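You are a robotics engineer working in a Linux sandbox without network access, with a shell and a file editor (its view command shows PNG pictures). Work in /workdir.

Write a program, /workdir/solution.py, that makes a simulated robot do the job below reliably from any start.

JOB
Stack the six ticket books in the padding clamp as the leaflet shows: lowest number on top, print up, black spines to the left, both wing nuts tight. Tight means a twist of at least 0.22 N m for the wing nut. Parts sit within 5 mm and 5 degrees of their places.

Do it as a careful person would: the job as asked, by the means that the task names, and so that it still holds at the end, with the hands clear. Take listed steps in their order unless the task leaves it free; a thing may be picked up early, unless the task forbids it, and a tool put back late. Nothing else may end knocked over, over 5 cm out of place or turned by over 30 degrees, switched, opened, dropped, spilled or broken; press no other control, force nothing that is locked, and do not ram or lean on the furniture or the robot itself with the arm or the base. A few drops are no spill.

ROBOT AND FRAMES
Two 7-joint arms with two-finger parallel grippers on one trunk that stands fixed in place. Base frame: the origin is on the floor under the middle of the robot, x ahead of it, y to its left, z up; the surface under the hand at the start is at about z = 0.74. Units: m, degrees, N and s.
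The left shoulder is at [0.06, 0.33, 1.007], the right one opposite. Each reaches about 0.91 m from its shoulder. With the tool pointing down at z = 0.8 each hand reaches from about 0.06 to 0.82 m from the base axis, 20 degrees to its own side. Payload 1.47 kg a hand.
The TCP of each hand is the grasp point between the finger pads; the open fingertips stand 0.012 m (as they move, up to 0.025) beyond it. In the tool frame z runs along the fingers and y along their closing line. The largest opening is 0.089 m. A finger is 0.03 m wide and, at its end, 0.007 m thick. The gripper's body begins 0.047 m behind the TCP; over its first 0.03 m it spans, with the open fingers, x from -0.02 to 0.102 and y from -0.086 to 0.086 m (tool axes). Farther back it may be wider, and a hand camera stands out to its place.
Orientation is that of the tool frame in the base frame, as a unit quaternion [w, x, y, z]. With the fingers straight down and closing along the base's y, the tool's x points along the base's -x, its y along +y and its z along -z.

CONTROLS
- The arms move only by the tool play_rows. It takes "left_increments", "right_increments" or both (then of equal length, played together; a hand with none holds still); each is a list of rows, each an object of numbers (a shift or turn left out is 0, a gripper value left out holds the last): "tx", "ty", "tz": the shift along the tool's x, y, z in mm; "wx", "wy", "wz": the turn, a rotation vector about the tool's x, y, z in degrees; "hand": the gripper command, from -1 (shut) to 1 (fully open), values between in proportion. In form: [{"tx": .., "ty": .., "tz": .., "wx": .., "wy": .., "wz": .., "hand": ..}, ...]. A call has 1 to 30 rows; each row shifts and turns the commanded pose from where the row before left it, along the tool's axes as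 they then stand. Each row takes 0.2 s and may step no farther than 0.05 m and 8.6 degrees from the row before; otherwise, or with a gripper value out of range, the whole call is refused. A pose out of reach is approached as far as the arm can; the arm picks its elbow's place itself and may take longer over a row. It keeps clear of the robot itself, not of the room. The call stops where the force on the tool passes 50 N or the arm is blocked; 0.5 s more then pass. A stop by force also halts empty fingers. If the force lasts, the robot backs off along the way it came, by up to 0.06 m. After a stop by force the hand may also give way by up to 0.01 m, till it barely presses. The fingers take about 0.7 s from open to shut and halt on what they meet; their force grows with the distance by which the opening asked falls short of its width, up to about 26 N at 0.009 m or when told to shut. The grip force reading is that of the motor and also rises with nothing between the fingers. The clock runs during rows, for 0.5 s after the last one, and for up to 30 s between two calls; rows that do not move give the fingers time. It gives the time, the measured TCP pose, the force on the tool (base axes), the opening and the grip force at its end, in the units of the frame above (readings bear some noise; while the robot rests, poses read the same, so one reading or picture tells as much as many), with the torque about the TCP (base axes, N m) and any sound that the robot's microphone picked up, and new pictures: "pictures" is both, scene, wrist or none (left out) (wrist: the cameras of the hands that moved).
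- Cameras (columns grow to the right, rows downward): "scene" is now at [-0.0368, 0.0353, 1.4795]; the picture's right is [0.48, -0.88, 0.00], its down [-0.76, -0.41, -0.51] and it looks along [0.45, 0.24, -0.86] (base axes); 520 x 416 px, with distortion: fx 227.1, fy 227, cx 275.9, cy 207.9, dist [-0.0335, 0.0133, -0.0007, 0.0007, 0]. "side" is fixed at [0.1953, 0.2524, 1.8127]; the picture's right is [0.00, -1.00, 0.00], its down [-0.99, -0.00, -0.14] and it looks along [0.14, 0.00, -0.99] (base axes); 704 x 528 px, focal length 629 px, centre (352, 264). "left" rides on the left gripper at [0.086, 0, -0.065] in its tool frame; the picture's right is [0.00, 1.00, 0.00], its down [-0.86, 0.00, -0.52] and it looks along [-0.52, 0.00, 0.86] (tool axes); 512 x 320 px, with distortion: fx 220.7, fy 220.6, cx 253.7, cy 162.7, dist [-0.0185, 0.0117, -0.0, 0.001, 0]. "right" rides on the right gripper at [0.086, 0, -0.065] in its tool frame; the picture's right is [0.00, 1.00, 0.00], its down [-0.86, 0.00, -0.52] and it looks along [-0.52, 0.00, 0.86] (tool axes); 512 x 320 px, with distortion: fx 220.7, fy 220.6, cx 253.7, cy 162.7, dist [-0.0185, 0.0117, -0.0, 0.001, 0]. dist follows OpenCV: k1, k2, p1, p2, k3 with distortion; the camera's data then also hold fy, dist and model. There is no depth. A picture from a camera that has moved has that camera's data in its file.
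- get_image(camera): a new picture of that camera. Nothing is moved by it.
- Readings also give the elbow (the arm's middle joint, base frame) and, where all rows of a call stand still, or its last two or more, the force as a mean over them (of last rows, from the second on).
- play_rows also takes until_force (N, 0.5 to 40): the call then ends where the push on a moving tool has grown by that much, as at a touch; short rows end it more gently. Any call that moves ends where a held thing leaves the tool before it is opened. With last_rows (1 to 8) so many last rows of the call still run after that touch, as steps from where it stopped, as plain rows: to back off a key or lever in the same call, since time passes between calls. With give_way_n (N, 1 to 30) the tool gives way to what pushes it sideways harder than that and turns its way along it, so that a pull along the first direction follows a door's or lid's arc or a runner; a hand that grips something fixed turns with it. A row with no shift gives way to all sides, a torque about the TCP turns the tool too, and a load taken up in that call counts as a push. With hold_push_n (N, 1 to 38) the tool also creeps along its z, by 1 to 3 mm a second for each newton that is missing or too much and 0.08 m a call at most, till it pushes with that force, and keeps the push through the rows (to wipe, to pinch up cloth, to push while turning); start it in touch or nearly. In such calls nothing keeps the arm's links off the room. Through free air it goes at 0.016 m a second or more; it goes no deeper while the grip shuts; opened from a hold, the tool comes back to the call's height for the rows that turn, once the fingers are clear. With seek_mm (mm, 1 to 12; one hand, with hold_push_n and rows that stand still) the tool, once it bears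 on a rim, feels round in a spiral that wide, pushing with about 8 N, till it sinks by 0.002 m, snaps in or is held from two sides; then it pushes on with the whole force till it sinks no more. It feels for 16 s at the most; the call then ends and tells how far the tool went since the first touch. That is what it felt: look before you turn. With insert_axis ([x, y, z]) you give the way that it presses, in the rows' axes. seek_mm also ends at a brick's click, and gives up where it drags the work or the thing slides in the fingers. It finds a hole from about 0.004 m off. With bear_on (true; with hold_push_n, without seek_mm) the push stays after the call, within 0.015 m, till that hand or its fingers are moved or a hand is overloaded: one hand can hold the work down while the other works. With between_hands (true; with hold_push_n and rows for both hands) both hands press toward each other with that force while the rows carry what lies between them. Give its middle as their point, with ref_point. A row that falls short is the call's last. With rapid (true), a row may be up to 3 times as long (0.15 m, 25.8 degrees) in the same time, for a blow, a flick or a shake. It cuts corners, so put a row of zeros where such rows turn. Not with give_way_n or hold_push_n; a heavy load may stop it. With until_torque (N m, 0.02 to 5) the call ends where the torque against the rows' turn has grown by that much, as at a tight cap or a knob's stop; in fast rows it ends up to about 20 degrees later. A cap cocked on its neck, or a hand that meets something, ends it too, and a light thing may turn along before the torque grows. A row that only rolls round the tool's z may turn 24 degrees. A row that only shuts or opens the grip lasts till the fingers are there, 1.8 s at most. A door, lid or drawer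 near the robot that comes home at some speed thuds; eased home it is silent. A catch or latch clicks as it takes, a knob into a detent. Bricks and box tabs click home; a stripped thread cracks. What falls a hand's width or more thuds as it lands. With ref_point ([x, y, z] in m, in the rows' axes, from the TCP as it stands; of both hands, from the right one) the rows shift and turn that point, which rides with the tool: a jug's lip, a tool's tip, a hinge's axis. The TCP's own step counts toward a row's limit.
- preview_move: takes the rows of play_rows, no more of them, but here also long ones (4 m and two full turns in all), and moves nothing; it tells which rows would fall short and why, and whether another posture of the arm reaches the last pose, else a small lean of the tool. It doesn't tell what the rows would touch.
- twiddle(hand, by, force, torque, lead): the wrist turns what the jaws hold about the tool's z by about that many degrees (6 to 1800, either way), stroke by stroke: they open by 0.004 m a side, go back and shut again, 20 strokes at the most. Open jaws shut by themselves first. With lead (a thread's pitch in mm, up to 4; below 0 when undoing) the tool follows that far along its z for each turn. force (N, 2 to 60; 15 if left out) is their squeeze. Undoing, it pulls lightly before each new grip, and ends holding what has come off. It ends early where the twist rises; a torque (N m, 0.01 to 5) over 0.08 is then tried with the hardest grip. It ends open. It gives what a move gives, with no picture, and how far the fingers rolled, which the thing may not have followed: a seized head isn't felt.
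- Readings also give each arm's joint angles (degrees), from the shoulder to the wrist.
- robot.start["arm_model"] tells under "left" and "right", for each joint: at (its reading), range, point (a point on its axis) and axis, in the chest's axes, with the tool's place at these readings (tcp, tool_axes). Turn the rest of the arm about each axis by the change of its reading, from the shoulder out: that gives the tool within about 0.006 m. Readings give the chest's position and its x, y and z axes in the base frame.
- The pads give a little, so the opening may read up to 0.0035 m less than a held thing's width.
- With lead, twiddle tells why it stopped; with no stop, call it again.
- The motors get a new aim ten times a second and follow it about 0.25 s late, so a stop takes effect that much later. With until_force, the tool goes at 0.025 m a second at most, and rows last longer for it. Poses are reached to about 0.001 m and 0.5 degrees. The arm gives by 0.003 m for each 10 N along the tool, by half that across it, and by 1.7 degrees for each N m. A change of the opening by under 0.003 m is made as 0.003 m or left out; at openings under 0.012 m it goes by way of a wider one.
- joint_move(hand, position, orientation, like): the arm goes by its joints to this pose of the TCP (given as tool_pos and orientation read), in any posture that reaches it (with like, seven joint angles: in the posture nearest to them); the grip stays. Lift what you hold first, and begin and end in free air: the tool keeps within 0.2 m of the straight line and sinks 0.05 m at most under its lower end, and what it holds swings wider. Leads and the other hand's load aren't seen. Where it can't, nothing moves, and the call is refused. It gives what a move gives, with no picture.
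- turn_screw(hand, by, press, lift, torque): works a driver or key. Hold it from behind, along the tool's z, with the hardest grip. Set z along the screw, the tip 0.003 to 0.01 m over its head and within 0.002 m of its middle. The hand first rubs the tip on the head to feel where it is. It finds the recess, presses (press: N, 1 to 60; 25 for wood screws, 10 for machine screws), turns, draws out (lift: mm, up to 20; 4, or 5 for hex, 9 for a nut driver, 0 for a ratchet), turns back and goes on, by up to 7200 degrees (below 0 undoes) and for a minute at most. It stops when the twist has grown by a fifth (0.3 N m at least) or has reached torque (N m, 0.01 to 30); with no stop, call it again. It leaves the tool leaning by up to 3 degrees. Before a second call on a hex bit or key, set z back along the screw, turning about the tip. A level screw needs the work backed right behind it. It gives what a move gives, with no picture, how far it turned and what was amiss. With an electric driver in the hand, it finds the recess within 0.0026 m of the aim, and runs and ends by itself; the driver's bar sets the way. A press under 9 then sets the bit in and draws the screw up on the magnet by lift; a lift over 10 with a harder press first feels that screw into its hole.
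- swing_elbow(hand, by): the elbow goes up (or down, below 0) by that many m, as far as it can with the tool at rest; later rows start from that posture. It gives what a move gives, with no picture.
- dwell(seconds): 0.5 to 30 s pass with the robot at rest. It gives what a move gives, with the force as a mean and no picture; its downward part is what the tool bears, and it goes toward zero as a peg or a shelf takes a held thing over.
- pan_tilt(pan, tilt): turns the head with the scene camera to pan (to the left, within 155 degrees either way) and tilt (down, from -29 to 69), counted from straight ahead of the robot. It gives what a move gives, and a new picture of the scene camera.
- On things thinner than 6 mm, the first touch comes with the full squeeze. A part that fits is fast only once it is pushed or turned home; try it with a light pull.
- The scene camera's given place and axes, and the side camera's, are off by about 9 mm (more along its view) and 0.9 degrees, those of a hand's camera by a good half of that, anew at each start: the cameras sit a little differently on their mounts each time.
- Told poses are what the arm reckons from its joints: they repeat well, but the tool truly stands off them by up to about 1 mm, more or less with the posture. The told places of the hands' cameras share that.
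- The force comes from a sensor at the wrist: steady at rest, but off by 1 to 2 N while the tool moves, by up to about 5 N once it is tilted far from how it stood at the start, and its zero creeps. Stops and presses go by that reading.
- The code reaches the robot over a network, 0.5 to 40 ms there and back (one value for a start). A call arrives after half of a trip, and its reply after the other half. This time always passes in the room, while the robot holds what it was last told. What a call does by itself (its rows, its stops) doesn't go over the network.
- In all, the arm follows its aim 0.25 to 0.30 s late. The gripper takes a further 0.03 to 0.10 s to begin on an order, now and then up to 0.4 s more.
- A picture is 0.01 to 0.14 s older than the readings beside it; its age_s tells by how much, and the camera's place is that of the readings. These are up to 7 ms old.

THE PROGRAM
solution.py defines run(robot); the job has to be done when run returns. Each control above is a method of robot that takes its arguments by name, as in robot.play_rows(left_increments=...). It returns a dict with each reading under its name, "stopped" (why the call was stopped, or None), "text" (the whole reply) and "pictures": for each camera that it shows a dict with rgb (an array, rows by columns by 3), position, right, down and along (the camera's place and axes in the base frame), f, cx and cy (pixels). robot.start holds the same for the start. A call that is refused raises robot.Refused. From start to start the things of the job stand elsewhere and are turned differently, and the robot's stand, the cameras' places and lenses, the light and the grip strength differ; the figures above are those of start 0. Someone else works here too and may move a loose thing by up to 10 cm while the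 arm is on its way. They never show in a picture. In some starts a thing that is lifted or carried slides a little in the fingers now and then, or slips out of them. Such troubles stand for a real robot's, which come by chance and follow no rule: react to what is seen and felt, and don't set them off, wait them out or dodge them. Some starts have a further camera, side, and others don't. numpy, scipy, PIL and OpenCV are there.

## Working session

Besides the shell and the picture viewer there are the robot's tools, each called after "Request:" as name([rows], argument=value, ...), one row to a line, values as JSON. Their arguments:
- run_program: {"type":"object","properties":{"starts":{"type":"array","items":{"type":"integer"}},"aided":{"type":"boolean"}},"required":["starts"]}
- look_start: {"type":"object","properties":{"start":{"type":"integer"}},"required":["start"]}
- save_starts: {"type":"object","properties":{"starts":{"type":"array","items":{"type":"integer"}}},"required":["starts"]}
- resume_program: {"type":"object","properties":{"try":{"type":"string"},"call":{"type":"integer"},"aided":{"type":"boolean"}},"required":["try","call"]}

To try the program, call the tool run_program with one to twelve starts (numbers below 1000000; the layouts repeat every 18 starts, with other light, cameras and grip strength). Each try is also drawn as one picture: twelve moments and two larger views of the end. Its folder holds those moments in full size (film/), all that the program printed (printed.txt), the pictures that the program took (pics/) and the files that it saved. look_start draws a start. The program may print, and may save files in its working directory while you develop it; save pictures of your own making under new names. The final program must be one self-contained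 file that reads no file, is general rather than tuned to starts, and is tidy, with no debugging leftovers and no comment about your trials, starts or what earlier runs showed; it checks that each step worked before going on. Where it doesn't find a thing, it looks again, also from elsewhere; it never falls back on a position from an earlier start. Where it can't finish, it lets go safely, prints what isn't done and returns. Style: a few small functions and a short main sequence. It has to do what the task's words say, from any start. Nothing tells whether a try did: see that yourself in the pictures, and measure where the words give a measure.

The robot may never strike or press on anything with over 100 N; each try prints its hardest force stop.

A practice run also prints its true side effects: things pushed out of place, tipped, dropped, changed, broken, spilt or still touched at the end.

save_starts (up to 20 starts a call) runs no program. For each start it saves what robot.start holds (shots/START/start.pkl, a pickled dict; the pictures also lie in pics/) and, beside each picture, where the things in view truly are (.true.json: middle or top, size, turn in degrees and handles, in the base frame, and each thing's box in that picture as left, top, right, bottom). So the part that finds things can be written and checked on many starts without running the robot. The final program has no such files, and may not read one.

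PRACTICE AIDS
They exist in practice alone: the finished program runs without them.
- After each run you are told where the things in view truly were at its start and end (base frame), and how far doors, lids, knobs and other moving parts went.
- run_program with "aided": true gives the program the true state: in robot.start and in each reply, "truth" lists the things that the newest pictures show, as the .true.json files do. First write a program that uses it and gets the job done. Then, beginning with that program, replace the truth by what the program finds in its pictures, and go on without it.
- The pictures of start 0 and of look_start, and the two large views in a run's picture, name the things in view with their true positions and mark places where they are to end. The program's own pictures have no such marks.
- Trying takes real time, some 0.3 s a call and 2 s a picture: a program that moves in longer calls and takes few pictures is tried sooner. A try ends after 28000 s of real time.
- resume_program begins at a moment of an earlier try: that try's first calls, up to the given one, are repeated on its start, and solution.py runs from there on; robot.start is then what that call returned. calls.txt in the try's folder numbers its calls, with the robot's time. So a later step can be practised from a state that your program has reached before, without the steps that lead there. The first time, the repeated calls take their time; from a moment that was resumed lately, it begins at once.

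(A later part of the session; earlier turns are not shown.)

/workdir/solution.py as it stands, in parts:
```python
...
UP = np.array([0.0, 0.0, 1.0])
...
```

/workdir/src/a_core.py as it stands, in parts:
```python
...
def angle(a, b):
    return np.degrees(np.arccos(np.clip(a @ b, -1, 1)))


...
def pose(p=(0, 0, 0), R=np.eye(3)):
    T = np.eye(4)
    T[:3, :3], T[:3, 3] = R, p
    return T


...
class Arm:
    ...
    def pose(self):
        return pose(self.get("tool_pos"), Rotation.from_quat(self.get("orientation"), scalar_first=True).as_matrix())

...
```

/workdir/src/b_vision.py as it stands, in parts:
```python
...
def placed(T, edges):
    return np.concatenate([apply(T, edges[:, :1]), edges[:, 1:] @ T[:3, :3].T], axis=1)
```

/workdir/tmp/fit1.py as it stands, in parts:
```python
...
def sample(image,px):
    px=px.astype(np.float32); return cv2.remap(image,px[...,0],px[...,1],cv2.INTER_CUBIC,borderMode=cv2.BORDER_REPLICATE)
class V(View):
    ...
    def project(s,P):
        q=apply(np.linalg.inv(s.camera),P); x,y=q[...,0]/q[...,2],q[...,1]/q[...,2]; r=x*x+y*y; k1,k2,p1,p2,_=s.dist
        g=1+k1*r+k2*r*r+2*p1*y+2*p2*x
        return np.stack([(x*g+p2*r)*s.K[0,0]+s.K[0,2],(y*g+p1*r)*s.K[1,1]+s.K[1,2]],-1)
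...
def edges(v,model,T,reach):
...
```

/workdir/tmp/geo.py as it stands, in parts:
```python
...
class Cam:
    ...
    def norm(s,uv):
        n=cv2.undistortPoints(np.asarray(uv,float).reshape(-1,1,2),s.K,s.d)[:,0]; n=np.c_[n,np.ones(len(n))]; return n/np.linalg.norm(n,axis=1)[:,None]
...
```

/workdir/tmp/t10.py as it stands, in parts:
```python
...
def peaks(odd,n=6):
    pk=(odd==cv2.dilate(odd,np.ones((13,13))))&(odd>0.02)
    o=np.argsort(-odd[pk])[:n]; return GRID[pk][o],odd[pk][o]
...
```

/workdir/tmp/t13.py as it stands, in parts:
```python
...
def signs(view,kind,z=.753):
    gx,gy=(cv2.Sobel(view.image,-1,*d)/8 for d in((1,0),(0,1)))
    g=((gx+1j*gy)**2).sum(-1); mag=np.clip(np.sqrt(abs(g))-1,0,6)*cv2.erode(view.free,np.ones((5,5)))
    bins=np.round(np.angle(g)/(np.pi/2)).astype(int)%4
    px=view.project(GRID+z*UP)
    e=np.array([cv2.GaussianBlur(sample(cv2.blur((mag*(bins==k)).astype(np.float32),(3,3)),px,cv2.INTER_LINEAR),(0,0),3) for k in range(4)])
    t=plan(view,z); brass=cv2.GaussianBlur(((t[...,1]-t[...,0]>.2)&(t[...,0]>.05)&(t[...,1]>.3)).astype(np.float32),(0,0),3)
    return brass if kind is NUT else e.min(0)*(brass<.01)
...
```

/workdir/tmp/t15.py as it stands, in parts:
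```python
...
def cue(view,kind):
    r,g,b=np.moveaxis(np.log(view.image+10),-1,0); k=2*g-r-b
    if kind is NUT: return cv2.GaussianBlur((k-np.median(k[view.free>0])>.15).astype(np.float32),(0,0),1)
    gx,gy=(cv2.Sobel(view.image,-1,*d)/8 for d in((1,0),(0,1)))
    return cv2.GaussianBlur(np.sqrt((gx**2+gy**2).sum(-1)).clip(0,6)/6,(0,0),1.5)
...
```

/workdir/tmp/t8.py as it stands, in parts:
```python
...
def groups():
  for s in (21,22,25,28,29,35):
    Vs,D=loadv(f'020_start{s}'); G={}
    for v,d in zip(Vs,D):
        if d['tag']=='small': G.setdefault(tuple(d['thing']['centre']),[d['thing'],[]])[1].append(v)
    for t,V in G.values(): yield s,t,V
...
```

```bash
cd /workdir && cat > tmp/t16.py <<'E'
from t15 import *
def search(views,kind,c,rng,N=400):
    mid=pose([0,0,kind.size[2]/2]); edges=placed(inv(mid),kind.edges); sp=[.003]*3+[.3]*3
    pts=rng.permutation(np.unique(edges[:,0].round(4),axis=0))[:90]; cues=[cue(v,kind) for v in views]
    def cover(R,p): 
        P=pts@R.transpose(0,2,1)+p[:,None]; s=0
        for q,v in zip(cues,views):
            px=v.project(P); s=s+((sample(q,px,cv2.INTER_LINEAR)-.4)*norm(px-px.mean(1,keepdims=True),axis=-1)).mean(1)
        return s
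    R=Rotation.from_euler('ZYZ',rng.uniform(0,2*np.pi,(N,3))).as_matrix(); p=c+rng.normal(0,.005,(N,3)); sc=cover(R,p)
    for size in np.geomspace(1,.15,60):
        R2=R@Rotation.from_rotvec(rng.normal(0,.4*size,(N,3))).as_matrix(); p2=p+rng.normal(0,.003*size,(N,3)); s2=cover(R2,p2)
        b=s2>sc; R[b],p[b],sc[b]=R2[b],p2[b],s2[b]
    o=np.argsort(-sc)[:50]
    res=sorted((fit(views,edges,pose(a,b),sp,(5,3,3,2,2,2)) for a,b in zip(p[o],R[o])),key=lambda r:-r[1])
    return res[0][0]@inv(mid),res[0][1]
if __name__=='__main__':
  rng=np.random.default_rng(0); ims=[]
  for s,t,V in groups():
    kind=NUT if 'nut' in t['name'] else COLLAR; t0=time.time()
    m=sum(signs(v,kind) for v in V)/len(V)*(norm(GRID[...,:2]-t['centre'][:2],axis=-1)<.04); P,h=peaks(m,1); c=P[0]+.756*UP
    o=f"{s} {t['name'][:5]} {len(V)} {t['tilt']} h={h[0]:.2f} e={norm(c[:2]-t['centre'][:2])*1e3:.0f}"
    for k in range(5):
        T,sc=search(V,kind,c,rng); a=angle(T[:3,2],UP); a=min(a,180-a) if kind is COLLAR else a; o+=f" | {a:.0f} {sc:.2f}"
    print(o,f'{time.time()-t0:.1f}s')
E
python tmp/t16.py
```

```text
21 steel 3 49 h=0.74 e=1 | 43 0.63 | 43 0.62 | 43 0.63 | 44 0.63 | 42 0.63 6.4s
21 wing  3 90 h=0.64 e=1 | 91 0.58 | 91 0.58 | 91 0.58 | 91 0.58 | 91 0.58 7.9s
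21 steel 3 46 h=0.59 e=7 | 47 0.79 | 47 0.79 | 47 0.79 | 47 0.80 | 47 0.79 6.2s
21 wing  3 0 h=0.53 e=1 | 1 0.67 | 1 0.67 | 1 0.67 | 1 0.67 | 1 0.66 6.6s
22 steel 3 47 h=0.59 e=1 | 46 0.53 | 45 0.53 | 44 0.52 | 43 0.52 | 45 0.53 6.5s
22 wing  3 90 h=0.61 e=5 | 101 0.46 | 94 0.45 | 101 0.44 | 101 0.45 | 100 0.48 7.2s
22 steel 3 47 h=0.69 e=8 | 16 0.48 | 19 0.48 | 17 0.48 | 23 0.48 | 23 0.48 6.4s
22 wing  3 0 h=0.52 e=1 | 4 0.53 | 4 0.53 | 3 0.52 | 3 0.53 | 4 0.53 7.4s
25 steel 3 0 h=0.64 e=6 | 1 0.74 | 1 0.75 | 1 0.74 | 1 0.74 | 0 0.74 6.2s
25 wing  3 53 h=0.56 e=2 | 54 0.62 | 54 0.61 | 54 0.62 | 54 0.62 | 54 0.62 7.2s
25 steel 1 0 h=0.86 e=5 | 1 0.92 | 1 0.93 | 2 0.93 | 2 0.93 | 2 0.93 2.3s
25 wing  3 0 h=0.52 e=0 | 1 0.72 | 1 0.72 | 1 0.72 | 1 0.72 | 1 0.72 7.2s
28 steel 3 41 h=0.64 e=3 | 43 0.86 | 43 0.86 | 43 0.86 | 43 0.86 | 43 0.86 6.2s
28 wing  3 90 h=0.60 e=4 | 90 0.52 | 89 0.52 | 89 0.52 | 90 0.52 | 89 0.52 6.9s
28 wing  3 23 h=0.54 e=3 | 23 0.69 | 24 0.69 | 23 0.69 | 23 0.69 | 23 0.69 6.8s
29 steel 3 90 h=0.50 e=5 | 25 0.42 | 24 0.41 | 25 0.42 | 25 0.42 | 25 0.41 5.9s
29 wing  3 0 h=0.51 e=1 | 1 0.69 | 1 0.69 | 1 0.70 | 0 0.69 | 0 0.69 6.7s
29 steel 3 0 h=0.73 e=4 | 1 0.70 | 0 0.70 | 1 0.70 | 1 0.70 | 0 0.70 5.8s
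29 wing  3 90 h=0.59 e=3 | 90 0.57 | 90 0.57 | 90 0.57 | 90 0.57 | 90 0.57 6.3s
35 steel 3 0 h=0.73 e=2 | 1 0.78 | 1 0.78 | 1 0.78 | 1 0.78 | 1 0.78 5.8s
35 wing  3 90 h=0.60 e=3 | 95 0.48 | 94 0.48 | 95 0.48 | 96 0.48 | 94 0.48 7.2s
35 steel 3 0 h=0.74 e=3 | 1 0.79 | 1 0.80 | 1 0.80 | 1 0.80 | 1 0.80 5.9s
35 wing  3 127 h=0.60 e=2 | 127 0.60 | 127 0.60 | 127 0.60 | 128 0.60 | 127 0.60 6.7s
```

```bash
cd /workdir && sed -e 's/N=400/N=240/' -e 's/)-.4)\*norm(px-px.mean(1,keepdims=True),axis=-1))/)-.4)*norm(px-px.mean(1,keepdims=True),axis=-1)**(kind is NUT))/' tmp/t16.py > tmp/t17.py && sed -e 's/N=400/N=200/' -e 's/\*norm(px-px.mean(1,keepdims=True),axis=-1)//' -e 's/\[:50\]/[:200]/' tmp/t16.py > tmp/t18.py && (python tmp/t17.py > tmp/o17.txt & python tmp/t18.py > tmp/o18.txt; wait); cut -d' ' -f1,2,7- tmp/o17.txt | paste - <(cut -d'|' -f2- tmp/o18.txt) | tr -d '|' | sed 's/  */ /g'
```

```text
21 steel 50 0.66 50 0.67 50 0.66 50 0.66 50 0.65 5.2s	 50 0.66 50 0.65 50 0.66 50 0.65 50 0.67 12.0s
21 wing e=1 91 0.58 91 0.58 91 0.58 91 0.58 91 0.58 5.9s	 91 0.58 91 0.58 91 0.58 91 0.58 91 0.58 15.0s
21 steel 47 0.80 47 0.80 47 0.80 47 0.79 47 0.79 5.1s	 47 0.80 47 0.79 47 0.80 47 0.80 47 0.80 10.0s
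21 wing e=1 1 0.66 1 0.66 1 0.66 1 0.67 1 0.66 5.7s	 1 0.67 1 0.67 1 0.67 1 0.66 1 0.66 13.5s
22 steel 46 0.52 44 0.52 46 0.52 47 0.52 47 0.53 4.6s	 46 0.51 47 0.52 46 0.53 46 0.53 45 0.52 10.4s
22 wing e=5 100 0.45 101 0.46 99 0.44 101 0.47 94 0.44 4.7s	 94 0.45 100 0.47 100 0.45 95 0.45 100 0.46 13.0s
22 steel 47 0.58 47 0.56 47 0.57 47 0.58 47 0.57 4.2s	 47 0.58 47 0.58 47 0.57 47 0.58 47 0.57 10.1s
22 wing e=1 3 0.53 3 0.53 3 0.53 3 0.53 4 0.53 5.2s	 4 0.52 5 0.47 4 0.52 3 0.53 3 0.52 13.0s
25 steel 0 0.74 1 0.74 1 0.74 1 0.75 1 0.75 4.4s	 0 0.74 0 0.74 1 0.75 1 0.74 1 0.74 10.2s
25 wing e=2 54 0.62 54 0.62 54 0.61 54 0.62 54 0.62 5.1s	 54 0.61 54 0.62 54 0.61 54 0.61 54 0.61 12.9s
25 steel 1 0.92 2 0.93 2 0.93 1 0.93 1 0.93 1.6s	 2 0.93 1 0.93 2 0.93 6 0.93 2 0.93 3.9s
25 wing e=0 1 0.72 1 0.72 1 0.72 1 0.72 1 0.72 5.2s	 1 0.72 1 0.71 1 0.72 0 0.71 1 0.72 14.2s
28 steel 43 0.86 43 0.86 43 0.86 43 0.86 43 0.86 4.4s	 43 0.86 43 0.86 43 0.86 43 0.86 43 0.86 11.0s
28 wing e=4 90 0.52 90 0.52 90 0.52 90 0.52 89 0.52 5.1s	 89 0.50 90 0.52 90 0.52 89 0.52 90 0.52 14.2s
28 wing e=3 23 0.69 23 0.69 23 0.69 22 0.69 23 0.69 5.0s	 24 0.69 23 0.69 23 0.69 24 0.69 23 0.68 14.2s
29 steel 90 0.66 90 0.66 90 0.66 89 0.72 89 0.66 4.2s	 90 0.66 89 0.66 89 0.66 89 0.70 89 0.66 11.9s
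29 wing e=1 1 0.69 1 0.69 0 0.69 0 0.69 1 0.69 4.9s	 0 0.69 0 0.69 1 0.69 0 0.69 1 0.69 15.1s
29 steel 1 0.70 0 0.71 1 0.70 1 0.70 1 0.70 4.3s	 0 0.70 1 0.70 1 0.70 0 0.70 0 0.70 12.1s
29 wing e=3 90 0.57 90 0.58 90 0.57 90 0.57 90 0.57 4.9s	 90 0.57 90 0.57 90 0.57 90 0.57 90 0.56 14.2s
35 steel 1 0.78 1 0.78 1 0.78 1 0.78 0 0.78 4.1s	 0 0.78 1 0.78 1 0.78 0 0.79 0 0.78 10.8s
35 wing e=3 96 0.47 95 0.48 95 0.48 96 0.48 94 0.48 4.9s	 95 0.48 95 0.48 95 0.49 95 0.48 95 0.48 14.5s
35 steel 1 0.79 1 0.79 1 0.80 2 0.79 1 0.79 4.2s	 1 0.80 1 0.80 1 0.79 1 0.79 1 0.80 11.6s
35 wing e=2 127 0.60 127 0.60 127 0.60 127 0.60 128 0.60 5.0s	 127 0.60 127 0.60 127 0.60 128 0.60 128 0.60 15.4s
```

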